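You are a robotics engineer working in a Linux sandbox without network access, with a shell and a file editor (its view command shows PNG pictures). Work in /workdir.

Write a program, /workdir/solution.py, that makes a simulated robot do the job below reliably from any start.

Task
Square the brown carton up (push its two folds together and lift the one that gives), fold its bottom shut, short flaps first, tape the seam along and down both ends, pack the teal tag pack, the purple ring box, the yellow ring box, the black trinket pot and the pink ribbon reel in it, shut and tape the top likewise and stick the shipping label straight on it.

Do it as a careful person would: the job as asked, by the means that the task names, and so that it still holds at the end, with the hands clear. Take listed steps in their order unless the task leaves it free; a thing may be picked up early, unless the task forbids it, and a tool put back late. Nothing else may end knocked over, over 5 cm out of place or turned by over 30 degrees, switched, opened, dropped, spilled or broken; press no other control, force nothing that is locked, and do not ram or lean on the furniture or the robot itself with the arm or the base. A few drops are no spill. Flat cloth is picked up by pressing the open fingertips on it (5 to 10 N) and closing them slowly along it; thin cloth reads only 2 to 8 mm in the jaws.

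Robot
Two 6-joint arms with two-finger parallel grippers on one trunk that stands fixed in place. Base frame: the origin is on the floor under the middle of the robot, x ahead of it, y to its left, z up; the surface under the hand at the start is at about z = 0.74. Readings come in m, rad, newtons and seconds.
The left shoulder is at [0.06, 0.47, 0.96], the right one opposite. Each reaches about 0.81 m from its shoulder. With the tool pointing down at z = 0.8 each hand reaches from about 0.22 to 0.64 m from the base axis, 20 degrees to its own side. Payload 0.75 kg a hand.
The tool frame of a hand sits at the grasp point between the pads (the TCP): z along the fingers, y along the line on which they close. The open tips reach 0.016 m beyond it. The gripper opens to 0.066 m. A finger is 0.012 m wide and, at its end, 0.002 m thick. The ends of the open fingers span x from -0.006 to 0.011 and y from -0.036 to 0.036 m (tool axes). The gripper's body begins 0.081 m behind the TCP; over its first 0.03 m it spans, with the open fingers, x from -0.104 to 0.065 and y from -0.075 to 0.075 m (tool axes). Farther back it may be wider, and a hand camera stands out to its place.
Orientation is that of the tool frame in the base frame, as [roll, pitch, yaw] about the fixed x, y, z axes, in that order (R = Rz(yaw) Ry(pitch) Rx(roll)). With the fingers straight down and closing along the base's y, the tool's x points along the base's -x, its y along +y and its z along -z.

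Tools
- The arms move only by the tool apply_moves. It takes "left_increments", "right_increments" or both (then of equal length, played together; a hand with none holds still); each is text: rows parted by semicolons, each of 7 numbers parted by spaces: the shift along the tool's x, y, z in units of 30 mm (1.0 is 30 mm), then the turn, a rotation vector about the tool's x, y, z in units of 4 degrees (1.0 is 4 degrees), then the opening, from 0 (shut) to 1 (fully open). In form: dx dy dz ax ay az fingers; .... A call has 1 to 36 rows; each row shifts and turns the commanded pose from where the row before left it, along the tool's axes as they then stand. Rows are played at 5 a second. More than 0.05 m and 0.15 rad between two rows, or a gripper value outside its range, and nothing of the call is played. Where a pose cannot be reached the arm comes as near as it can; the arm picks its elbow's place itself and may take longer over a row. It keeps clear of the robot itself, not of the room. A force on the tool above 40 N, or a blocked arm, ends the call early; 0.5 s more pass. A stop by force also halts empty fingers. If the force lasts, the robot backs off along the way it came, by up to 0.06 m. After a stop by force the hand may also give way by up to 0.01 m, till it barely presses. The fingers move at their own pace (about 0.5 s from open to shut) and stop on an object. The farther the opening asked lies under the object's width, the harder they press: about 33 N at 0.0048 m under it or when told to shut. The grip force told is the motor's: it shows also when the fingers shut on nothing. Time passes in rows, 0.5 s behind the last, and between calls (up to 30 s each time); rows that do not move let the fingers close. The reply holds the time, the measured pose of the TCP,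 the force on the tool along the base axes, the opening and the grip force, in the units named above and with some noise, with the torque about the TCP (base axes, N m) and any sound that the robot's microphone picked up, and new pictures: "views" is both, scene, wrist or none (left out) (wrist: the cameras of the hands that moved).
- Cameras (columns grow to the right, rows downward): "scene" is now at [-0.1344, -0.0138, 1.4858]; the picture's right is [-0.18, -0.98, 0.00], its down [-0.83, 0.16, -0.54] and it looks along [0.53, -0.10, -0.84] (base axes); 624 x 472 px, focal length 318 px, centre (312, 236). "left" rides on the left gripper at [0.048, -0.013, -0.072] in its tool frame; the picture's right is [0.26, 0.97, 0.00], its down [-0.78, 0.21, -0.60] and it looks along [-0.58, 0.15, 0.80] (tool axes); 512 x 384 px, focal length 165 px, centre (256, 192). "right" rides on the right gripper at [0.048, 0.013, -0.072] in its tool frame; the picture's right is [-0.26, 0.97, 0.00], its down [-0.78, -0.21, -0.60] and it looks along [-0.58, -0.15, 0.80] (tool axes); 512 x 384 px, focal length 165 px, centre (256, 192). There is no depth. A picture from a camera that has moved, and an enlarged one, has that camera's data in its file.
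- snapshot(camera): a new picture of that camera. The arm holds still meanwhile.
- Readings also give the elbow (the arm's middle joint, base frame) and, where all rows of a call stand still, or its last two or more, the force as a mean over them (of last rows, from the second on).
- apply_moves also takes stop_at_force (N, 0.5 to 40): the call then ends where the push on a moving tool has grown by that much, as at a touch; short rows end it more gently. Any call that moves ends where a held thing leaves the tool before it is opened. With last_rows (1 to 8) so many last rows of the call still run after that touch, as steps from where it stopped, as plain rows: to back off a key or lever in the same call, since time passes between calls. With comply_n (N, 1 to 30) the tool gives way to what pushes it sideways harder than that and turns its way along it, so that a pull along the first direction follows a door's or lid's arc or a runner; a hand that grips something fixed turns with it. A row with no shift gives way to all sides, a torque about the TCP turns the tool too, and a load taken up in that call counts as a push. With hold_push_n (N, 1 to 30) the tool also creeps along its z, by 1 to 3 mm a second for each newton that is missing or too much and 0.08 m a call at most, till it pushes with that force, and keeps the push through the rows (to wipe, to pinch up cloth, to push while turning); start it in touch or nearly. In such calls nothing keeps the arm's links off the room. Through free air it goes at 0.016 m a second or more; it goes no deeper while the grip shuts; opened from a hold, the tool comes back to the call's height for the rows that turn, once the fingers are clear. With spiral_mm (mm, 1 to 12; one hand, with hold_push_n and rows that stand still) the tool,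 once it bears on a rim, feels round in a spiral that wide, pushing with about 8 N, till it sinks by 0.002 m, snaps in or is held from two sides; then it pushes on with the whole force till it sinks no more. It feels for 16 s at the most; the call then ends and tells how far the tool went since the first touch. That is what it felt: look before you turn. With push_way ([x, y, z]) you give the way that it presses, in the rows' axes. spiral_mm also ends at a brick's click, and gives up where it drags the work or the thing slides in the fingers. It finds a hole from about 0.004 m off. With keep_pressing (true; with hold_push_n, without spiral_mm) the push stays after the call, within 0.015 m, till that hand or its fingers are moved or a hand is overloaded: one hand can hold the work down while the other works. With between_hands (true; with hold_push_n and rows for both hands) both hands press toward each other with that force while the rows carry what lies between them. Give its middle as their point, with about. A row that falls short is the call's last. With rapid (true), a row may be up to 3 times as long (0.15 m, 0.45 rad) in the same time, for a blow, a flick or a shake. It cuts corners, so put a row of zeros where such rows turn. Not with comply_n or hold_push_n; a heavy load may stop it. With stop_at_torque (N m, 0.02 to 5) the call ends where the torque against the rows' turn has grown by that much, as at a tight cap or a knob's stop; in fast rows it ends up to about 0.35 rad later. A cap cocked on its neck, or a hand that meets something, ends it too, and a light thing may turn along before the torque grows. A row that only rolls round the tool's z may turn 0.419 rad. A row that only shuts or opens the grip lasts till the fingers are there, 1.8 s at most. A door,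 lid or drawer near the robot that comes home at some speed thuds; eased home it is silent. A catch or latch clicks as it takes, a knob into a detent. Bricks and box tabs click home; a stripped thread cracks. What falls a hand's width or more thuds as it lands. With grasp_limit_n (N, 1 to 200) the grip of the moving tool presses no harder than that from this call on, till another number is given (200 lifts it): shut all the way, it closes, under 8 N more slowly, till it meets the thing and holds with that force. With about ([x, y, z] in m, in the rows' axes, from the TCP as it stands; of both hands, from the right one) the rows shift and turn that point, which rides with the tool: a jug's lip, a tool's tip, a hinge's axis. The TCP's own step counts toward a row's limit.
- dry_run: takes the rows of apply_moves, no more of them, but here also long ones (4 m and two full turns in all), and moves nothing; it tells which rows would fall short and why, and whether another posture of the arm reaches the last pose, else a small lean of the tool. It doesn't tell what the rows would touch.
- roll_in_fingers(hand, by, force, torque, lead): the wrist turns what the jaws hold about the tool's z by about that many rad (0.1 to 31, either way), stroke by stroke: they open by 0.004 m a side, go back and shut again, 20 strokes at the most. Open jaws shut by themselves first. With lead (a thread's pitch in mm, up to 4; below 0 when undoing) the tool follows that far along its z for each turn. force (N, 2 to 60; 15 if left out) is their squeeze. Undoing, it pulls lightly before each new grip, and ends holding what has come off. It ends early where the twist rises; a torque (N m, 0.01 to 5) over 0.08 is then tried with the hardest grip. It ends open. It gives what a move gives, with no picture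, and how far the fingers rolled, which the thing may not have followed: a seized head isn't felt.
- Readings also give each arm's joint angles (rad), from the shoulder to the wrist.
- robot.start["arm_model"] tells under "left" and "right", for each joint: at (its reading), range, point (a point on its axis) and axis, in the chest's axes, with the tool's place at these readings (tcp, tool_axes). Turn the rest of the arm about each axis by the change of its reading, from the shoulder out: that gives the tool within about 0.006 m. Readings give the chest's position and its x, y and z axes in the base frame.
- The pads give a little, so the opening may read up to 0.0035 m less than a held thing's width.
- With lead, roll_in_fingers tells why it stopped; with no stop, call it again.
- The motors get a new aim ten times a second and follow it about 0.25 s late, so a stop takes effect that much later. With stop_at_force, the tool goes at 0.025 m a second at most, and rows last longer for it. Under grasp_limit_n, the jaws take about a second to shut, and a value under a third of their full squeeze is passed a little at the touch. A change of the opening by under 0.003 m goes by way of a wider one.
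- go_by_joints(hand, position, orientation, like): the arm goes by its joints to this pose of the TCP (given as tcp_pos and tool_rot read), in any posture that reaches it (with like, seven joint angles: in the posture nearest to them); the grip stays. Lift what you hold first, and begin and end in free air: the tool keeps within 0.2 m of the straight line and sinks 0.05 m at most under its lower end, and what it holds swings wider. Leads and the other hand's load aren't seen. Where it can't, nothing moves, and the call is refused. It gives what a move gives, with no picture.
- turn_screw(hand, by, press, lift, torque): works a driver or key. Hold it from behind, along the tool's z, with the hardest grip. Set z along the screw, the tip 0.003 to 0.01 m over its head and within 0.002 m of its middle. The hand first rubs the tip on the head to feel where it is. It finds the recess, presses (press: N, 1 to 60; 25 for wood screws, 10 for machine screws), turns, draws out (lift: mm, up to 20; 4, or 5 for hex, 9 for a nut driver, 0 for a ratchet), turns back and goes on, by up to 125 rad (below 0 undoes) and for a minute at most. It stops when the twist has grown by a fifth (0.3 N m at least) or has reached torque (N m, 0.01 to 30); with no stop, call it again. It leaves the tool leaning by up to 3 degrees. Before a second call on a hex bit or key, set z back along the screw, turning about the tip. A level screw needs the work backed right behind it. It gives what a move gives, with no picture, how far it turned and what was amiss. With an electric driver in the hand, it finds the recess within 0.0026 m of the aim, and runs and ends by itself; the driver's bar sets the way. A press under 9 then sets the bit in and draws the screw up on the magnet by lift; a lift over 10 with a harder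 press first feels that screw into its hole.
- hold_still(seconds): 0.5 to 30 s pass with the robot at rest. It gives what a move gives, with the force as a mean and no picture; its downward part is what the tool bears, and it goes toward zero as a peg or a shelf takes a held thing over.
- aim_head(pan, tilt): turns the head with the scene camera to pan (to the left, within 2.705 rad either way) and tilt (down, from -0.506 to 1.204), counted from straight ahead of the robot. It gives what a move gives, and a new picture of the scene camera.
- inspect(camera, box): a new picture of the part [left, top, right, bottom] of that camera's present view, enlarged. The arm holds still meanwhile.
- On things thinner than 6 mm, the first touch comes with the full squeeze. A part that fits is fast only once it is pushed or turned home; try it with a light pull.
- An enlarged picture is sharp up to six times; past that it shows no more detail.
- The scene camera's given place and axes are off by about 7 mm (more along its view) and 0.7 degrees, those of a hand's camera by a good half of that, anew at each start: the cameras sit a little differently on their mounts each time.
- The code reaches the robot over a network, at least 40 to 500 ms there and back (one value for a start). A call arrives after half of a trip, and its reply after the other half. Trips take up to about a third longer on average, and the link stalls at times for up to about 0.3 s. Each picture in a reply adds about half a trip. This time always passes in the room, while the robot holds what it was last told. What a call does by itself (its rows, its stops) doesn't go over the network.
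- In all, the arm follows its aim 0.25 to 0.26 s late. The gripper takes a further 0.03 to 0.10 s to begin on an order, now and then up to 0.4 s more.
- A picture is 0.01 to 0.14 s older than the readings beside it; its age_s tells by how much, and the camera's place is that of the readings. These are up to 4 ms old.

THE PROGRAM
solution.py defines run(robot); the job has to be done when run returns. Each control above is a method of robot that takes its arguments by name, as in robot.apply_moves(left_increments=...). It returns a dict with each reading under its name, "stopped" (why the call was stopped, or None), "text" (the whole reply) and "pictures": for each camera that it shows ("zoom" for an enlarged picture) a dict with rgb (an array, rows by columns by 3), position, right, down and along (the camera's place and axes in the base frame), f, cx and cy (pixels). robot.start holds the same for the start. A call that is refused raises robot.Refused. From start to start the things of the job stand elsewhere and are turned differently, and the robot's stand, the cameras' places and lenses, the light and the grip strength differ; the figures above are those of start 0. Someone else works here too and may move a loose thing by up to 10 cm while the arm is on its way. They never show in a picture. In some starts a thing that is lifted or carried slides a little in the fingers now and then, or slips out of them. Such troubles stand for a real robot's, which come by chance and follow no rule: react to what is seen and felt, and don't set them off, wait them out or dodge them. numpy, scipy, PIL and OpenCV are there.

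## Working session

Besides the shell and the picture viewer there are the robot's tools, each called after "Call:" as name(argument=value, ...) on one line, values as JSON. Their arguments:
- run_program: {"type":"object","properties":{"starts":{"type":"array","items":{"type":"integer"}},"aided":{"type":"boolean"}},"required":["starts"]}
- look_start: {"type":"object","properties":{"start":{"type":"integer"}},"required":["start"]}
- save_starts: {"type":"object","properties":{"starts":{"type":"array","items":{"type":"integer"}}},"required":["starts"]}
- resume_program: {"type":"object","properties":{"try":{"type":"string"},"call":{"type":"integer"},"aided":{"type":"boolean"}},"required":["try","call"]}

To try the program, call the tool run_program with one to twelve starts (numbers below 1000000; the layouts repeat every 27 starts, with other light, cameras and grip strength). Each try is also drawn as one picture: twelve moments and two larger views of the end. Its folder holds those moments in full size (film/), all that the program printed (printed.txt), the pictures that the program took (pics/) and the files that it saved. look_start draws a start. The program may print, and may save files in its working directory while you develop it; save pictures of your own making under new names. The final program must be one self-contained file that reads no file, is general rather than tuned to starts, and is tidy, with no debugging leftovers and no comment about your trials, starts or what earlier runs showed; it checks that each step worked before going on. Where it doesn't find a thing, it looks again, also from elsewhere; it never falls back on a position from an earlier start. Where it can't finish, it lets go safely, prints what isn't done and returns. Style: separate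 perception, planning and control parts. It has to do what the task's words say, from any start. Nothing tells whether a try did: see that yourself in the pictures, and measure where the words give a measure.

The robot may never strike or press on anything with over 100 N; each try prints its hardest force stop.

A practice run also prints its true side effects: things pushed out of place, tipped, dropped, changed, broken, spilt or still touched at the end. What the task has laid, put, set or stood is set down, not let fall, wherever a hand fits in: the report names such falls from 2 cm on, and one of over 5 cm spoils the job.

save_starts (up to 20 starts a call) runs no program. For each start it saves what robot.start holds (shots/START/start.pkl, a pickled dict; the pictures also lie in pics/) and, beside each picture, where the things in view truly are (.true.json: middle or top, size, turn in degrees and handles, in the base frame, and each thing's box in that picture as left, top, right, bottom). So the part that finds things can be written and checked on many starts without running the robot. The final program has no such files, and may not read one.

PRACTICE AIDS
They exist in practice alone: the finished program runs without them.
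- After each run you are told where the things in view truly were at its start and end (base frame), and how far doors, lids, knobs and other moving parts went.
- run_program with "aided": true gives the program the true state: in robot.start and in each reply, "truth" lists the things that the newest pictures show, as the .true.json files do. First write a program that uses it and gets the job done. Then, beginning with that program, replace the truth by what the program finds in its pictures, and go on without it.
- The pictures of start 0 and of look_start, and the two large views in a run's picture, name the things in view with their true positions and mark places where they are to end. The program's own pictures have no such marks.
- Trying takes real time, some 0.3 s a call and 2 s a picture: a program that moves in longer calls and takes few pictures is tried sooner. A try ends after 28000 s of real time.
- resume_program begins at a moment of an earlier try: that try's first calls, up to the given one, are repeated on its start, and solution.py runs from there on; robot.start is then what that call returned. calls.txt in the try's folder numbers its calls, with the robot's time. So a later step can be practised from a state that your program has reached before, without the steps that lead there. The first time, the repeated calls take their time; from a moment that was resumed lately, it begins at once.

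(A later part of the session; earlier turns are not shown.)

```bash
cd /workdir && cat src/a_geom.py src/b_control.py
```

```text
import itertools
import math

import cv2
import numpy as np
from scipy import ndimage, optimize, sparse, spatial
from scipy.spatial.transform import Rotation

# ======================================================================================
# Geometry and kinematics
# ======================================================================================

X, Y, Z = np.eye(3)
HANDS = ('left', 'right')
TABLE = 0.74
OPEN, SHUT = 0.066, 0.0
rad, deg = math.radians, math.degrees


class Trouble(Exception):
    """A step could not be done."""


def vec(*values):
    return np.array(values, float)


def sin(degrees):
    return math.sin(rad(degrees))


def cos(degrees):
    return math.cos(rad(degrees))


def unit(v):
    return np.asarray(v, float) / np.linalg.norm(v)


def turn(axis, angle):
    x, y, z = unit(axis)
    cross = np.array([[0, -z, y], [z, 0, -x], [-y, x, 0]])
    return np.eye(3) + math.sin(angle) * cross + (1 - math.cos(angle)) * cross @ cross


def rotvec(matrix):
    return Rotation.from_matrix(matrix).as_rotvec()


def wrap(angle, period=2 * math.pi):
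    return (angle + period / 2) % period - period / 2


def heading(angle):
    return vec(math.cos(angle), math.sin(angle), 0)


def bearing(v):
    return math.atan2(v[1], v[0])


class Pose:
    """A rigid frame: place p and axes R (columns)."""

    def __init__(self, p=(0, 0, 0), R=None):
        self.p = np.array(p, float)
        self.R = np.eye(3) if R is None else np.array(R, float)

    def __matmul__(self, other):
        return Pose(self.p + self.R @ other.p, self.R @ other.R)

    def __repr__(self):
        return '%s pointing %s' % (self.p.round(3), self.R[:, 2].round(2))

    @property
    def yaw(self):
        return bearing(self.R[:, 0])

    def inv(self):
        return Pose(-self.R.T @ self.p, self.R.T)

    def at(self, *local):
        """Local point(s) in the outer frame."""
        return np.asarray(local[0] if len(local) == 1 else local, float) @ self.R.T + self.p

    def local(self, point):
        return (np.asarray(point, float) - self.p) @ self.R

    def shifted(self, shift):
        return Pose(self.p + shift, self.R)

    def backed(self, distance):
        """The pose drawn back along its own z."""
        return self.shifted(-distance * self.R[:, 2])

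    def turned(self, axis, angle, about=None):
        about = self.p if about is None else about
        R = turn(axis, angle)
        return Pose(about + R @ (self.p - about), R @ self.R)

    def toward(self, other, share):
        step = Rotation.from_rotvec(share * rotvec(self.R.T @ other.R)).as_matrix()
        return Pose(self.p + share * (other.p - self.p), self.R @ step)

    def gap(self, other):
        return np.linalg.norm(other.p - self.p), np.linalg.norm(rotvec(self.R.T @ other.R))


def level(x, y, yaw, z=TABLE):
    return Pose((x, y, z), turn(Z, yaw))


def nudge(six):
    """The pose given by a shift and a rotation vector."""
    return Pose(six[:3], Rotation.from_rotvec(six[3:6]).as_matrix())


def tool_axes(fingers, closing):
    """Tool axes with z along `fingers` and y as near to `closing` as can be."""
    z = unit(fingers)
    y = unit(closing - z * (closing @ z))
    return np.column_stack([np.cross(y, z), y, z])


class ArmModel:
    """Closed-form kinematics of one arm, with the joints counted as on the right arm."""

    UPPER, FORE, HAND, CRANK = 0.3059, 0.300, 0.1997, 0.1965
    LOW = vec(-2.9, -1.73, 0.1, -2.9, -1.75, -2.9)
    HIGH = vec(2.9, 1.17, 3.0, 2.9, 2.1, 2.9)
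    STRAIGHT = 0.15  # rad; bent less, the wrist's two rolls cannot be told apart
    FLANGE = np.array([[0., 0, 1], [0, 1, 0], [-1, 0, 0]])

    def __init__(self, hand):
        side = -1 if hand == 'left' else 1
        self.shoulder = vec(0.06, -0.47 * side, 0.96)
        self.signs = vec(side, 1, 1, side, 1, side)

    def from_reading(self, angles):
        return np.delete(np.asarray(angles, float), 2) * self.signs

    def to_reading(self, q):
        return [float(a) for a in np.insert(q * self.signs, 2, 0.0)]

    def links(self, q):
        """Elbow, wrist and tool pose at joint angles q."""
        waist = turn(Z, q[0])
        lean = q[1] + self.CRANK
        elbow = self.shoulder + self.UPPER * waist @ vec(math.sin(lean), 0, math.cos(lean))
        fore = waist @ turn(Y, q[1] + q[2] - math.pi / 2)
        wrist = elbow + self.FORE * fore[:, 0]
        R = fore @ turn(X, q[3]) @ turn(Y, q[4]) @ turn(X, q[5]) @ self.FLANGE
        return elbow, wrist, Pose(wrist + self.HAND * R[:, 2], R)

    def tool(self, q):
        return self.links(q)[2]

    def torques(self, q, force, point):
        """Joint torques that exert the force at a point given in the tool's frame."""
        here = self.tool(q).at(point)
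        return np.array([(self.tool(q + step).at(point) - here) @ force / 1e-5 for step in 1e-5 * np.eye(6)])

    def postures(self, pose):
        """Both wrist postures that reach the pose (joint limits aside), or none."""
        d = pose.p - self.HAND * pose.R[:, 2] - self.shoulder
        span = np.linalg.norm(d)
        if not 0.03 < span < self.UPPER + self.FORE:
            return []
        inner = math.acos((self.UPPER ** 2 + span ** 2 - self.FORE ** 2) / (2 * self.UPPER * span))
        knee = math.acos((self.UPPER ** 2 + self.FORE ** 2 - span ** 2) / (2 * self.UPPER * self.FORE))
        lean = math.atan2(math.hypot(d[0], d[1]), d[2]) - inner
        q0, q1, q2 = bearing(d), lean - self.CRANK, math.pi - knee + self.CRANK
        M = (turn(Z, q0) @ turn(Y, q1 + q2 - math.pi / 2)).T @ pose.R @ self.FLANGE.T
        bend = math.acos(np.clip(M[0, 0], -1, 1))
        q3, q5 = math.atan2(M[1, 0], -M[2, 0]), math.atan2(M[0, 1], M[0, 2])
        return [vec(q0, q1, q2, q3, bend, q5),
                vec(q0, q1, q2, wrap(q3 + math.pi), -bend, wrap(q5 + math.pi))]

    def margin(self, q):
        """How far (rad) the posture is from joint ends and from the stretched elbow."""
        return min(np.min(q - self.LOW), np.min(self.HIGH - q), q[2] - self.CRANK - 0.1)

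    def solve(self, pose, near=None):
        """The posture nearest to `near` (else, where its joints allow, the one with the wrist bent forward), or None."""
        options = self.postures(pose)
        if not options:
            return None
        if near is None:
            return max(options, key=lambda q: min(self.margin(q), 0.2) + 0.01 * (q[4] > 0))
        options = [near + wrap(q - near) for q in options]
        return min(options, key=lambda q: np.abs(q - near).sum())

    def ease(self, q, poses):
        """The least room (rad, up to 0.3) that the joints have on the way from q through the poses."""
        least = 0.3
        for pose in poses:
            q = self.solve(pose, q)
            if q is None:
                return -1.0
            least = min(least, self.margin(q), q[2] - self.CRANK - 0.3)
        return least

    def start_for(self, poses):
        """The posture at the first pose from which the others are best reached, or None."""
        return max(self.postures(poses[0]), key=lambda q: min(self.ease(q, poses), 0.2) + 0.01 * (q[4] > 0), default=None)

    def chain(self, poses):
        """Postures for the poses, with the wrist bent the same way in all."""
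        postures = [self.start_for(poses)]
        for pose in poses[1:]:
            postures.append(self.solve(pose, postures[-1]))
        return postures

    def best_ease(self, poses):
        return max((self.ease(q, poses) for q in self.postures(poses[0])), default=-1.0)

    def reaches(self, poses):
        return self.best_ease(poses) > 0.1

    def carried(self, q, shift):
        """The posture that shifts the tool, as far as it can, without moving the wrist's joints."""
        goal = self.tool(q).p + shift
        low, high = self.LOW[:3] + (0, 0.02, 0.4), self.HIGH[:3] - 0.02
        arm = optimize.least_squares(lambda a: self.tool(np.r_[a, q[3:]]).p - goal, np.clip(q[:3], low, high), bounds=(low, high))
        return np.r_[arm.x, q[3:]]

    def legs(self, q, goal):
        """The way to the goal, as (posture, whether the wrist straightens on the way to it). Only its bend changes then."""
        if abs(q[4] - goal[4]) < 0.1 or q[4] * goal[4] > 0 and abs(goal[4]) > min(self.STRAIGHT, abs(q[4])):
            return [(goal, False)]
        before = q + (goal - q) * min(1, q[4] / (q[4] - goal[4]))
        after = before.copy()
        before[4], after[4] = np.clip((q[4], goal[4]), -0.3, 0.3)
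        return [(before, False), (after, True), (goal, False)]


ARMS = {hand: ArmModel(hand) for hand in HANDS}
# ======================================================================================
# Control: absolute moves on top of the robot's incremental rows
# ======================================================================================

class Arm:
    """One arm's state: where it is meant to be and what its motors were last told."""

    PLAY = vec(0.005, 0.011, 0.0085, 0.004, 0.0035, 0.006)  # how far each joint trails, by friction
    STIFFNESS = vec(80, 250, 250, 50, 80, 30)  # N m / rad
    PUSH_STEP = 4.0  # N a row

    def __init__(self, hand, reading):
        self.hand, self.model = hand, ARMS[hand]
        self.offsets = np.zeros(6)  # true joint angles less their readings
        self.lead = np.zeros(6)
        self.push = np.zeros(3)  # the force that the tool is to exert
        self.strain = np.zeros(6)  # what the joints are told beyond their place for that force
        self.opening = OPEN
        self.carry()
        self.read(reading)
        self.anchor(1.0, self.joints)

    def carry(self, weight=0.0, centre=(0, 0, 0), contact=(0, 0, 0)):
        """Tell what is held: its weight, and where it has its centre and touches the work (tool frame)."""
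        self.weight, self.centre, self.contact = weight, centre, contact

    def read(self, reading):
        self.read_joints = self.model.from_reading(reading[self.hand + '_joint angles'])
        self.width = reading[self.hand + '_gripper_width']
        self.force = np.array(reading[self.hand + '_ft_force'])  # DEV

    @property
    def joints(self):
        return self.read_joints + self.offsets

    @property
    def pose(self):
        return self.model.tool(self.joints)

    @property
    def aim(self):
        return self.model.tool(self.posture)

    @property
    def lag(self):
        """How far the tool stands from where it is meant to be."""
        return self.pose.gap(self.aim)[0]

    def nearest(self, pose):
        """The posture for the pose that the joints have the shortest way to, or None."""
        return min((q for q in self.model.postures(pose) if self.model.margin(q) > 0),
                   key=lambda q: np.abs(q - self.posture).sum(), default=None)

    def anchor(self, share, posture=None):
        """Take it that the present command stands for a posture this much nearer to the measured one."""
        posture = self.posture if posture is None else posture
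        self.posture = self.model.solve(self.model.tool(posture).toward(self.pose, share), self.joints)
        if self.posture is None:
            self.posture = self.joints
        self.command = self.model.tool(self.told(self.posture))

    def told(self, posture):
        """The joint angles that the motors have to be told for a posture."""
        return posture - self.offsets + self.lead + self.strain

    def halt(self):
        """Take it that the motors are told to stay where they are, as after a stop."""
        self.lead, self.strain, self.push = np.zeros(6), np.zeros(6), np.zeros(3)
        self.anchor(1.0)

    def set_offsets(self, offsets):
        self.posture, self.offsets = self.posture + offsets - self.offsets, offsets

    def plan(self, poses):
        """The postures along the poses; raises where one is out of reach.

        Where the wrist comes nearly straight, the joints go evenly from the posture before to the one after.
        """
        postures, skipped = [self.posture], 0
        for k, pose in enumerate(poses):
            last = postures[-1]
            q = self.model.solve(pose, last)
            if q is not None and abs(q[4]) < self.model.STRAIGHT and k < len(poses) - 1:
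                skipped += 1
                continue
            if q is None or self.model.margin(q) < min(0, self.model.margin(self.posture)):
                raise Trouble('the %s hand cannot reach %s' % (self.hand, pose))
            postures += [last + (q - last) * (i + 1) / (skipped + 1) for i in range(skipped + 1)]
            skipped = 0
        return postures[1:]

    def route(self, points):
        """The legs (see ArmModel.legs) through poses or postures; raises where one is out of reach."""
        legs = [(self.posture, False)]
        for goal in self.model.chain(points) if isinstance(points[0], Pose) else points:
            if goal is None or self.model.margin(goal) < min(0, self.model.margin(self.posture)):
                raise Trouble('the %s hand cannot reach %s' % (self.hand, points[-1]))
            legs += self.model.legs(legs[-1][0], goal)
        return legs[1:]

    def row(self, posture, opening, push):
        """The increment that takes the arm to the posture, each joint led by its play."""
        self.lead = np.clip(self.lead + 8 * (posture - self.posture), -self.PLAY, self.PLAY)
        change = push - self.push
        self.push = self.push + change * min(1.0, self.PUSH_STEP / max(np.linalg.norm(change), 1e-9))
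        self.strain = sum(self.model.torques(posture, force, point) / self.STIFFNESS
                          for force, point in ((self.push, self.contact), (self.weight * Z, self.centre)))
        step = self.command.inv() @ self.model.tool(self.told(posture))
        shift, angle = Pose().gap(step)
        step = Pose().toward(step, 1 / max(1, shift / 0.049, angle / 0.147))
        self.posture, self.command, self.opening = posture, self.command @ step, opening
        values = [*(step.p / 0.03), *(rotvec(step.R) / rad(4)), np.clip(opening / OPEN, 0, 1)]
        return ' '.join('%.4f' % v for v in values)


class Driver:
    """Plays paths of true, absolute tool poses with one or both arms. A move that is stopped raises Trouble."""

    ROW_TIME, MAX_ROWS = 0.2, 36
    JOINT_STEP = 0.18  # rad; the most that a joint turns in a row
    ASTRAY = 0.07  # m; no contact holds a hand that far from its aim

    def __init__(self, robot):
        self.robot = robot
        self.arms = {hand: Arm(hand, robot.start) for hand in HANDS}
        self.left, self.right = self.arms['left'], self.arms['right']
        self.heard = ''  # the sounds of the last move
        self.reading = robot.start  # DEV

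    def call(self, name, **arguments):
        try:
            reply = getattr(self.robot, name)(**arguments)
        except self.robot.Refused as refusal:
            raise Trouble('%s was refused: %s' % (name, refusal))
        if 'left_joint angles' in reply:
            self.reading = reply  # DEV
            for arm in self.arms.values():
                arm.read(reply)
        return reply

    def play(self, paths, free=(), **options):
        """Play {hand: [(posture, opening, push), ...]}, one a row.

        The hands in `free` touch nothing at the end, so their miss there corrects later commands.
        """
        easing = max((math.ceil(np.linalg.norm(self.arms[hand].push) / Arm.PUSH_STEP) for hand in free), default=0)
        paths = {hand: [(self.arms[hand].posture, self.arms[hand].opening, path[0][2])] * easing + path
                 for hand, path in paths.items()}
        count = max(max(len(path), math.ceil(np.linalg.norm(path[-1][2] - self.arms[hand].push) / Arm.PUSH_STEP))
                    for hand, path in paths.items())
        self.heard = ''
        for first in range(0, count, self.MAX_ROWS):
            rows = range(first, min(count, first + self.MAX_ROWS))
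            texts = {hand + '_increments': '; '.join(self.arms[hand].row(*path[min(k, len(path) - 1)]) for k in rows)
                     for hand, path in paths.items()}
            reply = self.call('apply_moves', views='none', **texts, **options)
            self.heard += ''.join(line for line in reply['text'].splitlines() if line.startswith('heard'))
            astray = 'out of reach' in reply['text'] or any(self.arms[hand].lag > self.ASTRAY for hand in paths)
            if astray or reply['stopped']: print('  ASTRAY #%d' % DEV['n'], rows, {h: (self.arms[h].posture.round(2), self.arms[h].joints.round(2), self.arms[h].pose.p.round(3), self.arms[h].force) for h in paths}, [l for l in reply['text'].splitlines() if 'reach' in l], [f.name + str(f.lineno) for f in __import__('traceback').extract_stack()[-5:-1]])  # DEV
            if reply['stopped'] or astray:
                for hand in paths:
                    self.arms[hand].halt()
                raise Trouble('a move ended early: %s' % (reply['stopped'] or 'the arm did not follow'))
        if any(self.arms[hand].lag > 0.012 for hand in free):
            self.call('hold_still', seconds=0.5)
        for hand in free:
            arm = self.arms[hand]
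            if arm.lag > 0.018: print('  MISS', hand, round(arm.lag, 3), arm.aim.p, arm.pose.p)  # DEV
            arm.anchor(0.6 if arm.lag < 0.02 else 1.0)

    def move(self, goals, speed=0.12, spin=0.55, rest=0, push=None, **options):
        """Move the hands in step along straight legs: {hand: pose or [pose or (pose, opening), ...]}."""
        legs = {}
        for hand, points in goals.items():
            opening, legs[hand] = self.arms[hand].opening, []
            for point in points if isinstance(points, list) else [points]:
                pose, opening = point if isinstance(point, tuple) else (point, opening)
                legs[hand].append((pose, opening))
        steps = {hand: [] for hand in goals}
        last = {hand: self.arms[hand].aim for hand in goals}
        for k in range(max(len(leg) for leg in legs.values())):
            now = {hand: leg[min(k, len(leg) - 1)] for hand, leg in legs.items()}
            gaps = [last[hand].gap(pose) for hand, (pose, _) in now.items()]
            rows = max(1, *(math.ceil(max(d / speed, a / spin) / self.ROW_TIME - 1e-6) for d, a in gaps))
            for hand, (pose, opening) in now.items():
                steps[hand] += [(last[hand].toward(pose, (i + 1) / rows), opening) for i in range(rows)]
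                last[hand] = pose
        plans = {hand: [self.arms[hand].posture, *self.arms[hand].plan([pose for pose, _ in path])] for hand, path in steps.items()}
        swings = np.max([np.abs(np.diff(plan, axis=0)).max(1) for plan in plans.values()], 0)
        shares = [(k, (i + 1) / parts) for k, parts in enumerate(1 + (swings // self.JOINT_STEP).astype(int)) for i in range(parts)]
        self.play({hand: [(plan[k] + (plan[k + 1] - plan[k]) * share, steps[hand][k][1], (push or {}).get(hand, np.zeros(3)))
                          for k, share in shares + shares[-1:] * rest] for hand, plan in plans.items()}, **options)

    def go(self, goals, **options):
        """Like move, for paths that end in free air."""
        self.move(goals, free=tuple(goals), **options)

    def grip(self, hand, width, force=200):
        """Open or shut the fingers, squeezing no harder than the force from now on. Returns how wide they stand."""
        arm = self.arms[hand]
        self.play({hand: [(arm.posture, width, arm.push)]}, grasp_limit_n=force)
        return arm.width

    def glide(self, goals, speed=0.17, spin=0.55, opening=None):
        """Go through free air along straight lines in joint space: {hand: pose, posture or a list of them}."""
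        routes = {hand: self.arms[hand].route(points if isinstance(points, list) else [points]) for hand, points in goals.items()}
        while any(routes.values()):
            paths = {}
            for hand, route in routes.items():
                arm = self.arms[hand]
                if route and route[0][1]:
                    self.swing(hand, route.pop(0)[0])
                width = arm.opening if opening is None else opening[hand] if isinstance(opening, dict) else opening
                q = arm.posture
                while route and not route[0][1]:
                    stop = route.pop(0)[0]
                    fine = [arm.model.tool(q + (stop - q) * s) for s in np.linspace(0, 1, 21)]
                    seconds = 20 * max(max(d / speed, a / spin) for d, a in map(Pose.gap, fine, fine[1:]))
                    rows = max(1, math.ceil(max(seconds, np.abs(stop - q).max() / (2 * spin)) / self.ROW_TIME))
                    paths.setdefault(hand, []).extend((q + (stop - q) * (i + 1) / rows, width, np.zeros(3)) for i in range(rows))
                    q = stop
            self.play(paths, free=tuple(paths))

    def swing(self, hand, posture):
        """Go to a posture by the robot's own joint move, which unlike rows can take the wrist through the straight."""
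        arm = self.arms[hand]
        joints = arm.told(posture)
        pose = arm.model.tool(joints)
        reply = self.call('go_by_joints', hand=hand, position=pose.p.tolist(), like=arm.model.to_reading(joints),
                          orientation=Rotation.from_matrix(pose.R).as_euler('xyz').tolist())
        if reply['stopped']:
            arm.halt()
            raise Trouble('a move ended early: %s' % reply['stopped'])
        arm.anchor(1.0)
```

```bash
cd /workdir && cat tmp/rep.py; grep -l "is no longer where" runs/*/printed.txt | wc -l; grep -h "is no longer where" runs/*/printed.txt | sort | uniq -c
```

```text
import sys; sys.path.insert(0,'/workdir')
from dry import *
a=sys.argv[1:]; first,last=map(int,a[0].split('-')) if '-' in a[0] else (0,int(a[0])); report([EXTRA[int(x)]() if int(x) in EXTRA else int(x) for x in a[1:]],last=last,first=first)
5
      1 Trying again, as the black trinket pot is no longer where it was seen.
      1 Trying again, as the carton is no longer where it was seen.
      6 Trying again, as the purple ring box is no longer where it was seen.
      3 Trying again, as the teal tag pack is no longer where it was seen.
```

```bash
cd /workdir && cat src/e_things.py; cat src/z_dev.py
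```

```text
# ======================================================================================
# Perception: the things of the job
# ======================================================================================

CARD, FLAP = 0.0034, 0.075
HALF_LENGTH, HALF_WIDTH = 0.11, 0.075
HALF_HEIGHTS = (0.0455, 0.042)  # of the long and the short walls
MOUTH = Pose((0, 0, 0.0445))  # amid the upper creases, from amid the walls


def tube_figure(shear, upper, lower, out):
    """The carton about the middle of its walls: left, near, right and far wall, each with two flaps."""
    slant = HALF_WIDTH * heading(rad(shear))
    corners = [slant + HALF_LENGTH * X, slant - HALF_LENGTH * X, -slant - HALF_LENGTH * X, -slant + HALF_LENGTH * X]
    figure = Figure()
    for k, corner in enumerate(corners):
        side, half = corners[(k + 1) % 4] - corner, HALF_HEIGHTS[k % 2]
        along = unit(side)
        outward = vec(along[1], -along[0], 0)
        figure += Figure.panel(corner + out * outward + half * Z, -2 * half * Z, side, sides=3)
        for up, angle in ((Z, upper[k]), (-Z, lower)):
            way, face = up * cos(angle) - outward * sin(angle), outward * cos(angle) + up * sin(angle)
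            figure += Figure.panel(corner + 0.003 * along + half * up + out * face, side - 0.006 * along, FLAP * way, sides=3)
    return figure


class Carton:
    """The carton as it is seen or expected.

    It is lying (on its front wall, whose middle is at x, y; the yaw points to the right fold), upended (standing on
    its top flaps), on end or upright; the yaw is then that of the seam. The shear is the angle between its walls,
    and the upper flaps count from straight, inward positive, both in degrees. Lying, the far flap is the upper left one.
    """

    HEIGHTS = {'upended': 0.1205, 'on end': 0.1135, 'upright': 0.049}  # of the walls' middle
    FIELDS = ('x', 'y', 'yaw', 'shear', 'left', 'near', 'right', 'far')

    def __init__(self, stance, x, y, yaw, shear=90, left=0, near=0, right=0, far=0):
        self.stance, self.x, self.y, self.yaw, self.shear = stance, x, y, yaw, shear
        self.left, self.near, self.right, self.far = left, near, right, far

    def but(self, **changes):
        return Carton(**{**vars(self), **changes})

    def at(self, place):
        return self.but(x=place.p[0], y=place.p[1], yaw=place.yaw)

    @property
    def values(self):
        return [getattr(self, field) for field in self.FIELDS]

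    @property
    def place(self):
        return level(self.x, self.y, self.yaw)

    @property
    def walls(self):
        """The frame amid the walls, with x along the seam and z toward the flaps that are being worked on."""
        if self.stance == 'lying':
            middle = (HALF_WIDTH * cos(self.shear), 0, CARD + HALF_WIDTH * sin(self.shear))
            return self.place @ Pose(middle, np.column_stack([-X, -Z, -Y]))
        return self.place @ Pose(self.HEIGHTS[self.stance] * Z, turn(Y, rad(90 if self.stance == 'on end' else 0)))

    @property
    def mouth(self):
        return self.walls @ MOUTH

    @property
    def figure(self):
        return tube_figure(self.shear, self.values[4:], 90 if self.stance == 'upright' else 0,
                           CARD if self.stance == 'lying' else CARD / 2).placed(self.walls)

    def is_at(self, place, distance, degrees):
        shift, angle = self.place.gap(place)
        return shift < distance and angle < rad(degrees)


def robot_pixels(picture):
    """Where the picture is dark and grey, as the arms are."""
    rgb = cv2.GaussianBlur(picture.rgb.astype(np.float32), (0, 0), 1.0)
    grey = ((rgb[..., 0] < 1.2 * rgb[..., 2] + 4) & (rgb.max(2) < 110)).astype(np.uint8)
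    return cv2.dilate(cv2.morphologyEx(grey, cv2.MORPH_OPEN, np.ones((7, 7))), np.ones((7, 7))) > 0


def carton_match(edges, guess, doubts):
    return Match(edges, lambda values: Carton(guess.stance, *values).figure, guess.values, (0.1, 0.1, 0.4, *doubts))


def flap_lift(edges, carton):
    """The angle of the lying carton's upper left flap: the first edge that is met from its crease on."""
    for angle in range(-45, 0):
        ends = edges.picture.pixels(carton.but(far=angle).figure.lines[-5])
        if edges.read(edges.sharp, *np.linspace(*ends, 40).T, ends[1] - ends[0]).mean() > 0.45:
            return angle
    return 0


def find_carton(picture, guesses, reach, swing):
    """The carton that fits the picture best, within reach of one of the guesses, and the quality of that fit."""
    edges, results = Edges(picture, robot_pixels(picture)), []
    for guess in guesses:
        if guess.stance == 'lying':
            doubts, scanned = (15, 0.1, 0.1, 0.1, 5), {3: np.arange(0, 60, 3.0)}
        elif guess.stance == 'on end':
            doubts, scanned = (2, 0.1, 0.1, 0.1, 0.1), {}
        else:
            doubts, scanned = (20, 25, 25, 25, 25), {index: np.arange(-75, 96, 5.0) for index in (4, 5, 6, 7)}
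            if guess.stance == 'upended':
                scanned = {3: np.arange(18, 120, 4.0), **scanned}
        match = carton_match(edges, guess, doubts)
        match.solve(match.places(reach, swing, 3), scanned)
        found = Carton(guess.stance, *match.values)
        if guess.stance == 'lying':
            found = found.but(far=flap_lift(edges, found))
        results.append((match.score * match.quality ** 2, found, match.quality))
        note(match)  # DEV
    return max(results, key=lambda result: result[0])[1:]


def carton_now(picture, carton):
    """The carton where the picture shows it, if it was moved as a whole; else where it was."""
    match = carton_match(Edges(picture, robot_pixels(picture)), carton, [1] * 5)
    score = match.solve().score
    near = match.values
    match.solve(match.places(0.12, rad(30), 2))
    note(match, 'stay %.0f' % score)  # DEV
    return Carton(carton.stance, *(match.values if match.score > 1.2 * score + 5 else near))


# Where the tape belongs: each face's frame from the mouth, with x along the tape, and the span along that.
TAPED_FACES = {'seam': (Pose(CARD * Z), (-0.104, 0.105)),
               'near end': (Pose(-(HALF_LENGTH + CARD / 2) * X, turn(Y, rad(90))), (0.008, 0.053)),
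               'far end': (Pose((HALF_LENGTH + CARD / 2) * X, turn(Y, rad(90))), (0.008, 0.053))}


def tape_share(picture, mouth, name):
    """How much of a face's middle line is under tape, which is less blue than the card beside it."""
    face, span = TAPED_FACES[name]
    rgb = cv2.blur(picture.sample(grid(mouth @ face, span, (-0.06, 0.061), 0.002)).astype(np.float32), (3, 1)) + 5
    blue, aside = np.log(rgb[..., 2] / rgb[..., 0]), np.abs(np.arange(-30, 31)) * 0.002
    taped = blue < np.median(blue[aside > 0.042]) - 0.15
    note_tape(picture, name, rgb, blue, aside, taped)  # DEV
    return np.mean(taped[(aside > 0.003) & (aside < 0.011)].mean(0) > 0.7)


COLOURS = {'teal': (37, 172, 162), 'purple': (168, 129, 222), 'yellow': (230, 197, 60), 'red': (196, 48, 57),
           'white': (235, 228, 224), 'grey': (153, 138, 122)}


def likeness(rgb, colour):
    """How much (0 to 1) white-balanced pixels have the named colour, in light or in some shade."""
    ratios = np.log(rgb + 20) - np.log(np.array(COLOURS[colour]) + 20)
    light = ratios.mean(-1)
    cast = np.linalg.norm(ratios - light[..., None], axis=-1)
    plain = colour in ('white', 'grey')
    return np.exp(-(cast / (0.12 if plain else 0.3)) ** 2 - (light / (0.3 if plain else 0.7)) ** 2).astype(np.float32)


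def band_mean(values, inner, outer):
    """The mean over a ring about each cell."""
    distance = np.hypot(*np.mgrid[-int(outer):int(outer) + 1, -int(outer):int(outer) + 1])
    band = ((distance >= inner) & (distance <= outer)).astype(np.float32)
    return cv2.filter2D(values, -1, band / band.sum())


def fit_rigid(edges, figure, guess, reach, swing):
    """The frame near the guess in which a figure that stands level fits best, and the quality of that fit."""
    match = Match(edges, lambda values: figure.placed(level(*values, guess.p[2])),
                  (*guess.p[:2], guess.yaw), (reach + 0.01, reach + 0.01, swing + 0.001))
    match.solve(match.places(reach, swing, 2))
    note(match, quiet=True)  # DEV
    return level(*match.values, guess.p[2]), match.quality


class Thing:
    """A rigid thing that stands level, known by its figure and by a patch of colour on its top, over its frame's origin."""

    def __init__(self, name, figure, height, radius, middle, rim, slack, swing, sure_fit=0.4):
        self.name, self.figure, self.height, self.sure_fit = name, figure, height, sure_fit
        self.radius, self.middle, self.rim = radius, middle, rim
        self.slack, self.swing = slack, swing  # how far the thing may be from the patch, and turned from the base axes

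    def patches(self, picture, centre, reach):
        """Places with the one colour in the middle, the other at the rim and none of it beyond: (strength, point)."""
        step = 0.003
        points = grid(Pose(centre), (-reach, reach), (-reach, reach), step)
        rgb = picture.sample(points) * picture.gains
        inside, around = likeness(rgb, self.middle) * picture.shows(points), likeness(rgb, self.rim)
        size = self.radius / step
        score = (band_mean(inside, 0, 0.65 * size) * band_mean(around, 0.8 * size, 1.1 * size)
                 * (1 - band_mean(around, 2 * size, 2.4 * size)) ** 3)
        peaks = np.argwhere((score == ndimage.maximum_filter(score, 9)) & (score > max(0.06, 0.3 * score.max())))
        return sorted(((score[i, j], points[i, j]) for i, j in peaks), key=lambda patch: -patch[0])[:3]

    def find(self, picture, centre, reach, floor=lambda point: TABLE):
        """The thing's frame within reach of the centre, on the height that `floor` gives, and the fit's quality."""
        edges, results = Edges(picture), [(0, None, 0.0)]
        for strength, point in self.patches(picture, vec(*centre[:2], floor(centre) + self.height), reach + 0.04):
            frame, quality = fit_rigid(edges, self.figure, level(*point[:2], 0, floor(point)), self.slack, self.swing)
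            results.append(((quality > self.sure_fit) + quality * strength ** 0.3, frame, quality))
            note_thing(self, frame, quality, strength)  # DEV
        return max(results, key=lambda result: result[0])[1:]


class Good(Thing):
    """A thing to be packed. Its frame is under its middle, with x across its width."""

    def __init__(self, name, length, width, height, is_round, middle, rim):
        top = Figure.ring(height * Z, width / 2) if is_round else Figure.oblong(width, length, height)
        if middle != rim:
            top += Figure.oblong(width - 0.008, length - 0.008, height)
        super().__init__(name, top, height, width / 2, middle, rim, 0.012, 0 if is_round else math.pi / 2)
        self.width, self.opening = width, min(OPEN, width + 0.014)
        self.body = (Figure.drum(height / 2 * Z, width / 2, height / 2) if is_round else
                     Figure.block(vec(-width / 2, -length / 2, 0), vec(width / 2, length / 2, height)))
        self.plain_fit = 0.36 if is_round else 0.43 if length == width else 0.53  # more than its body fits where it isn't
        self.turns = np.arange(0, 360, 15 if is_round else 90 if length == width else 180)  # that leave it the same

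    def is_at(self, picture, frame, reach, least):
        """Whether a near view shows the good's body within reach of the frame, with a fit of at least that quality."""
        found, quality = fit_rigid(Edges(picture), self.body, frame, reach, rad(10))
        keep(picture, 'g%04d' % DEV['n']) if DEV['pics'] else 0; note_thing(self, found, quality, 0); print('   off', (frame.local(found.p) * 1000).round())  # DEV
        return quality > least and found.gap(frame)[0] < reach


GOODS = [Good('teal tag pack', 0.075, 0.045, 0.024, False, 'teal', 'teal'),
         Good('purple ring box', 0.051, 0.051, 0.04, False, 'grey', 'purple'),
         Good('yellow ring box', 0.051, 0.051, 0.04, False, 'grey', 'yellow'),
         Good('black trinket pot', 0.049, 0.049, 0.046, True, 'red', 'red'),
         Good('pink ribbon reel', 0.052, 0.052, 0.026, True, 'white', 'white')]
BOARD_HALF, BOARD_HEIGHT = vec(0.1, 0.125, 0), 0.008
BOARD = Figure.oblong(*2 * BOARD_HALF[:2], BOARD_HEIGHT)

LABEL_LENGTH, LABEL_WIDTH, FEEDER_HEIGHT = 0.114, 0.076, 0.075
LABEL = Thing('shipping label', Figure.oblong(LABEL_LENGTH, LABEL_WIDTH, 0), 0, 0.036, 'white', 'white', 0.04, rad(50), 0.52)
FEEDER = (Figure.block(vec(-0.045, -0.06, -FEEDER_HEIGHT), vec(0.075, 0.06, 0))  # from the label on it
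          + Figure.block(vec(-LABEL_LENGTH, -LABEL_WIDTH, -0.06) / 2, vec(LABEL_LENGTH, LABEL_WIDTH, 0) / 2))


def label_shade(picture, label):
    """How much darker it is just before the label's near edge than farther off; an edge that stands up casts a shadow."""
    red = np.median(picture.sample(grid(label, vec(-0.02, 0) - LABEL_LENGTH / 2, (-0.03, 0.03), 0.001))[..., 0], 0)
    return 1 - red[-7:].min() / np.median(red[:8])


# The tape gun's frame has its origin amid the roller, x from the handle to the roll, z along the roller.
HUB = vec(-0.106, 0.059, 0)
GUN_FIGURE = (Figure.drum(HUB, 0.054, 0.024) + Figure.ring(HUB + 0.024 * Z, 0.037) + Figure.drum(0 * Z, 0.0118, 0.0245)
              + Figure.block(vec(-0.2945, 0.0225, -0.016), vec(-0.172, 0.0435, 0.016))
              + Figure(panels=[(vec(-0.195, 0.02, -0.027), 0.195 * X, 0.055 * Y)]))
GUN_LYING = Pose(0.029 * Z - HUB)  # the gun's frame, from the table under its hub
GUN = Thing('tape gun', GUN_FIGURE.placed(GUN_LYING), 0.053, 0.034, 'red', 'red', 0.015, rad(50))

HANDLE = Thing('handle', None, 0, 0.012, 'red', 'red', 0, 0)
HANDLE_MIDDLE = vec(-0.24, 0.033, 0)
GUN_WHOLE = (GUN_FIGURE + Figure.ring(HUB - 0.024 * Z, 0.037)
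             + Figure.loop([(x, y, -0.029) for x, y in ((-0.003, -0.005), (-0.05, 0.004), (-0.19, 0.02), (-0.19, 0.075), (-0.084, 0.07))])
             + Figure(panels=[(HUB + vec(-0.04, -0.04, z), 0.08 * X, 0.08 * Y) for z in (-0.024, 0.024)]))


def fallen_gun(picture, centre, reach):
    """The frame of the tape gun where it has fallen, on either side and perhaps propped up, and the fit's quality."""
    def resting(values):
        frame = level(*values[:3], TABLE + 0.029) @ Pose(R=turn(Y, values[3]) @ turn(X, values[4])) @ Pose(-HANDLE_MIDDLE)
        ray = picture.pose.p - frame.at(HUB)
        return frame.shifted((TABLE - frame.at(GUN_WHOLE.lines)[..., 2].min()) * ray / ray[2])

    edges, matches = Edges(picture), []
    for _, point in HANDLE.patches(picture, vec(*centre[:2], TABLE + 0.035), reach):
        for roll in (0, math.pi):
            match = Match(edges, lambda values: GUN_WHOLE.placed(resting(values)), (*point[:2], 0, 0, roll), (0.1, 0.1, 4, 0.2, 0.2))
            matches.append(match.solve(match.places(0.06, math.pi, 2)))
    results = [(0, None, 0.0)]
    for match in sorted(matches, key=lambda match: match.score)[-2:]:
        flat, starts = match.values, [match.values]
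        for tilts in itertools.product((-0.2, 0, 0.2), repeat=2):
            match.guess = flat + (0, 0, 0, *tilts)
            starts += match.places(0.025, 0.15, 1)
        match.guess = flat
        match.solve(sorted(starts, key=match.rough)[-3:])
        results.append((match.score, resting(match.values), match.quality))
        note(match, quiet=match.quality < 0.3); print('  fallen', flat.round(2), match.values.round(2), round(match.score), round(match.quality, 2))  # DEV
    return max(results, key=lambda result: result[0])[1:]


# What the right hand's camera sees of the gun when it's held.
GUN_FACE = (Figure.ring(HUB + 0.024 * Z, 0.054) + Figure.ring(HUB + 0.024 * Z, 0.0375) + Figure.ring(HUB + 0.029 * Z, 0.013)
            + Figure(Figure.panel(vec(-0.225, 0.0225, 0.015), 0.021 * Y, 0.058 * X, sides=3).lines))
GUN_HELD = Pose((-0.192, 0.033, -0.002), tool_axes(vec(cos(36), 0, -sin(36)), -Y)).inv()  # its usual frame in the tool's


def gun_in_hand(picture, tool):
    """The held gun's frame in the tool's, and the quality of the fit."""
    def slipped(values):
        return Pose(R=GUN_HELD.R) @ nudge(values) @ Pose(-GUN_HELD.inv().p)

    match = Match(Edges(picture), lambda values: GUN_FACE.placed(tool @ slipped(values)), np.zeros(6),
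                  (0.008, 0.002, 0.005, 0.12, 0.15, 0.12))
    trials = [vec(shift, 0, 0, -twist * swing, rise, swing) for shift in (-0.005, 0, 0.005, 0.01) for twist in (0, 0.5, 1)
              for rise in np.arange(-0.32, 0.1, 0.04) for swing in np.arange(-0.2, 0.21, 0.04)]
    match.solve(sorted(trials, key=match.rough)[-5:])
    note(match, quiet=match.quality > 0.55)  # DEV
    return slipped(match.values), match.quality


# ---- development helpers (not part of the final program) ----
import pickle, base64, time, re
KEYS = set()
np.set_printoptions(precision=4, suppress=True, linewidth=200)
TRUTH = {}; LAST = {}; DEV = dict(n=0, step=0, k=0, pics=True)
def T(name): return TRUTH.get(name)
def angs():
    return ' '.join('%s=%d' % (''.join(w[0] for w in t['name'].split()[2:]), round(t['now'])) for t in TRUTH.values() if 'now' in t and (abs(t['now']) >= 2 or 'wall' in t['name']))
class Counting:
    def __init__(self, robot):
        self._r = robot; self.start = robot.start; self.Refused = robot.Refused
        self.note(robot.start)
    def note(self, r):
        if r.get('truth') is not None:
            TRUTH.clear(); TRUTH.update({t['name']: t for t in r['truth']}); LAST.update(TRUTH)
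    def __getattr__(self, name):
        f = getattr(self._r, name)
        def g(**k):
            DEV['n'] += 1
            r = f(**k); self.note(r)
            for l in r.get('text', '').split('\n'):
                if l.startswith('heard') and l.replace('rip', '').strip('heard:, '): print('  #%d %s' % (DEV['n'], l))
                key = re.sub(r'[-\d.]+', '', l)[:28]
                if key not in KEYS: KEYS.add(key); print('  TEXT #%d %s' % (DEV['n'], l[:300]))
            return r
        return g
def plain(x):
    if isinstance(x, Picture): return ('OBJ', 'Picture', plain({**vars(x), 'rgb': np.zeros(x.rgb.shape[:2] + (0,))}))
    if isinstance(x, (Pose, Carton, Places, Calibration, Roller)): return ('OBJ', type(x).__name__, plain(part(x, 'driver', 'eyes', 'arm')))
    if isinstance(x, dict): return {k: plain(v) for k, v in x.items()}
    if isinstance(x, (list, tuple)): return type(x)(plain(v) for v in x)
    return x
def unplain(x):
    if isinstance(x, tuple) and len(x) == 3 and isinstance(x[0], str) and x[0] == 'OBJ':
        o = object.__new__(globals()[x[1]]); vars(o).update(unplain(x[2])); return o
    if isinstance(x, tuple) and len(x) == 3 and isinstance(x[0], str) and x[0] == 'Pose': return Pose(x[1], x[2])
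    if isinstance(x, dict): return {k: unplain(v) for k, v in x.items()}
    if isinstance(x, (list, tuple)): return type(x)(unplain(v) for v in x)
    return x
def part(o, *skip): return {k: v for k, v in vars(o).items() if k not in skip}
class Halt(Exception): pass
LIMIT = dict(troubles=99, seen=0)
def mark(self, tag=''):
    d = self.driver
    if not tag and LIMIT['seen'] >= LIMIT['troubles']: raise Halt()
    st = dict(dev=DEV, job=part(self, 'driver', 'eyes'), eyes=part(self.eyes, 'driver'), arms={h: part(a, 'model') for h, a in d.arms.items()},
              reading={k: v for k, v in d.reading.items() if k != 'pictures'})
    pickle.dump(plain(st), open('ck_%04d%s.pkl' % (DEV['n'], tag), 'wb'))
    print('== step %d call %d t %.0f %s' % (DEV['step'], DEV['n'], d.reading['time'], tag))
def restore(job, st):
    st = unplain(st); DEV.update(st['dev'])
    for k, v in st['job'].items(): setattr(job, k, v)
    if job.label is not None and job.label.p[2] < 0.8: job.label = job.label.shifted(FEEDER_HEIGHT * Z)
    vars(job.eyes).update(st['eyes']); job.driver.reading = st['reading']
    if job.roller: job.roller.driver, job.roller.eyes, job.roller.arm = job.driver, job.eyes, job.driver.right
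    for h, a in st['arms'].items(): vars(job.driver.arms[h]).update(a)
    return st
def begin(robot):
    c = Counting(robot)
    if RESUME is None: JOB[:] = [Job(c)]; return JOB[0]
    st = pickle.loads(base64.b64decode(RESUME)); c.start = st['reading']; c.note(st['reading'])
    job = Job(c); restore(job, st); JOB[:] = [job]; return job
def carry_on(job, last=99, troubles=2):
    LIMIT['troubles'] = troubles if not os.path.exists('/workdir/lib.py') or os.getcwd() != '/workdir' else 99
    try: carry_on_(job, last)
    except Halt: print('NOT DONE: halted in step', DEV['step']); job.mark('end')
def carry_on_(job, last):
    steps = job.steps()
    while DEV['step'] < min(last + 1, len(steps)):
        name, step, rounds = steps[DEV['step']]
        if not job.persist(step, rounds): print('NOT DONE', name); break
        DEV['step'] += 1
    else: print('ALL DONE')
    job.mark('end')
    if DEV['step'] == len(steps): job.withdraw()
def show(self, tag, hands=HANDS):
    d = self.driver
    print('  [%s]' % tag, ' | '.join('%s e%s F%s w%.1f' % (h[0], ((d.arms[h].pose.p - d.arms[h].aim.p) * 1000).round(0), d.arms[h].force.round(0), d.arms[h].width * 1000) for h in hands), angs())
def told(self, c, q):
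    err = ''
    for n, k in (('brown carton', 0), ('brown carton back wall', 1)):
        if T(n):
            s = 1 - 2 * k; p = c.walls.at(s * HALF_WIDTH * heading(rad(c.shear)) + s * CARD / 2 * Y)
            err = 'err %s' % ((p - T(n)['centre']) * 1000).round(0); break
    print('  SEE %s %.3f %.3f %.0f sh%.0f fl %s q%.2f |' % (c.stance, c.x, c.y, deg(c.yaw), c.shear, np.round(c.values[4:]).astype(int), q), err, angs())
def told_roll(self, gun, force, seen):
    d = self.driver; M = Pose(gun.p, turn(Z, bearing(gun.R[:, 2]) + math.pi / 2)); G = d.right.pose @ seen; g = truegun(G); h = seen.inv()
    mm = lambda v: (np.asarray(v) * 1000).round().astype(int)
    lean = lambda F: deg(math.atan2(*(M.R.T @ F.R[:, 0])[[0, 2]] * (1, -1)))
    print('   roll %s l%.0f f%s e%s' % (mm(JOB[0].carton.mouth.local(gun.p))[::2], lean(gun), (M.R.T @ force)[::2].round(1), mm(M.local(G.p))), g and 'true%s l%.0f' % (mm(M.local(g.p)), lean(g)),
          'give%s trim%s a%.0f q%.2f w%.1f' % (mm(M.R.T @ d.right.pose.R @ self.give), mm(self.trim), deg(math.atan2(-h.R[2, 2], h.R[0, 2])), self.quality, d.right.width * 1000), d.heard[7:])
def note_tape(picture, name, rgb, blue, aside, taped):
    if not DEV['pics']: return
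    keep(picture, 't%04d' % DEV['n']); cv2.imwrite('t%04d_%s.png' % (DEV['n'], name[:4].strip()), cv2.resize(rgb.clip(0, 255).astype(np.uint8), None, fx=3, fy=3)[..., ::-1])
    row = taped.mean(1) > 0.5
    print('  tape', name, (blue[aside < 0.011].mean(0) - np.median(blue[aside > 0.042]))[::8 if name == 'seam' else 3].round(2), 'across', np.flatnonzero(row)[[0, -1]] * 2 - 60 if row.any() else None)
def snap(self, tag):
    if not DEV['pics']: return
    self.show(tag)
    for cam in HANDS: keep(self.eyes.look(cam), 'l%04d_%s' % (DEV['n'], cam))
    keep(self.eyes.zoom(self.carton.mouth.p, 0.13), 'l%04d_scene' % DEV['n']); print('  ', T('shipping label'), 'L', self.driver.left.pose.p)
    pickle.dump(plain({h: a.pose for h, a in self.driver.arms.items()}), open('l%04d.pkl' % DEV['n'], 'wb'))
Job.snap = snap
Job.fetching = lambda self, poses: None
Job.mark, Job.show, Job.told, Roller.told_roll = mark, show, told, told_roll
JOB = []
def note(m, text='', quiet=False):
    if DEV['pics']:
        DEV['k'] += 1; cv2.imwrite('v%04d_%d.jpg' % (DEV['n'], DEV['k']), overlay(m, text=text)[..., ::-1])
        if not quiet: keep(m.picture, 'p%04d' % DEV['n'])
def note_thing(t, F, q, s):
    o = T(t.name) or T('red ' + t.name); c = F.at(GUN_LYING.at(-0.142, 0.051, 0)) if t is GUN else F.p
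    print('  %s %s %.0f q%.2f c%.2f' % (t.name.split()[0], F.p.round(3), deg(F.yaw), q, s), 'err %s' % ((c - o['centre'])[:2] * 1000).round() if o else '')
def keep(pic, name):
    pickle.dump((cv2.imencode('.png', pic.rgb)[1], pic.pose.p, pic.pose.R, pic.f, pic.centre, pic.gains), open('%s.pic' % name, 'wb')); return pic
def loadpic(path):
    rgb, p, R, *rest = pickle.load(open(path, 'rb')); return Picture(rgb if rgb.ndim == 3 else cv2.imdecode(rgb, 1), Pose(p, R), *rest)
def truegun(guess):
    """true gun frame (origin roller centre) from truth"""
    t = T('red tape gun')
    if t is None: return None
    c = np.array(t['centre']); h = np.array(t['handles'][0])
    def res(w):
        R = Rotation.from_rotvec(w).as_matrix() @ guess.R
        return [*((R @ vec(-0.093, -0.018, 0) - (h - c)) / 0.0005), (deg(math.acos(np.clip(R[2, 2], -1, 1))) - t['tilt']) / 0.3,
                deg(wrap(bearing(R[:, 0]) - rad(t['yaw']))) * math.hypot(R[0, 0], R[1, 0]) / 0.3, *(w * 2)]
    s = optimize.least_squares(res, np.zeros(3) + 1e-3)
    R = Rotation.from_rotvec(s.x).as_matrix() @ guess.R
    return Pose(c - R @ vec(-0.142, 0.051, 0), R)
def chk(hand, poses, q=None):
    A = ARMS[hand]; out = []
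    for P in poses:
        q = A.solve(P, q)
        out.append(None if q is None else (np.degrees(q).round(0), round(A.margin(q), 2)))
    return out
def overlay(m, name=None, text=''):
    im = m.picture.rgb.copy()
    un = ~m.edges.known[0]; im[un] = im[un] * vec(.7, .7, 1)
    pts, tg, w = m.view(m.values); px = m.picture.pixels(pts)
    for p, k in zip(px, w):
        if k > 0 and abs(p).max() < 5000: cv2.circle(im, (int(p[0]), int(p[1])), 1, (0, 255, 0), -1)
    cv2.putText(im, '%.2f %.0f %s' % (m.quality, m.score, text), (5, im.shape[0] - 8), 0, 0.7, (255, 255, 255), 2)
    if name: cv2.imwrite(name, im[..., ::-1])
    return im
import builtins, os
def print(*a, **k):
    text = ' '.join(map(str, a)).replace('np.float64', '')
    if text.startswith(('Trying again', 'The tape has gaps')): LIMIT['seen'] += 1
    if os.path.exists('/workdir/lib.py') and os.getcwd() == '/workdir': return builtins.print(text)
    with open('log.txt', 'a') as f: f.write(text + '\n')
    if text.startswith(('NOT DONE', 'ALL DONE', 'Not done')): builtins.print(text)

def trace(*names, rows=4):
    """log the truth every few rows of the contact moves in these Job methods"""
    def wrap_method(name):
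        f = getattr(Job, name)
        def g(self, *a, **k):
            d = self.driver; play, call = d.play, d.call
            def play2(paths, free=(), **o):
                if free: return play(paths, free, **o)
                def call2(n, **kk):
                    r = call(n, **kk); c = T('brown carton') or T('brown carton back wall') or {}
                    self.show('%s #%d' % (name[:6], DEV['n']), list(paths)); print('       ', c.get('centre'), c.get('yaw'), c.get('tilt')); return r
                d.MAX_ROWS, d.call = rows, call2
                try: return play(paths, free, **o)
                finally: del d.MAX_ROWS, d.call
            d.play = play2
            try: return f(self, *a, **k)
            finally: del d.play
        setattr(Job, name, g)
    for name in names: wrap_method(name)
```

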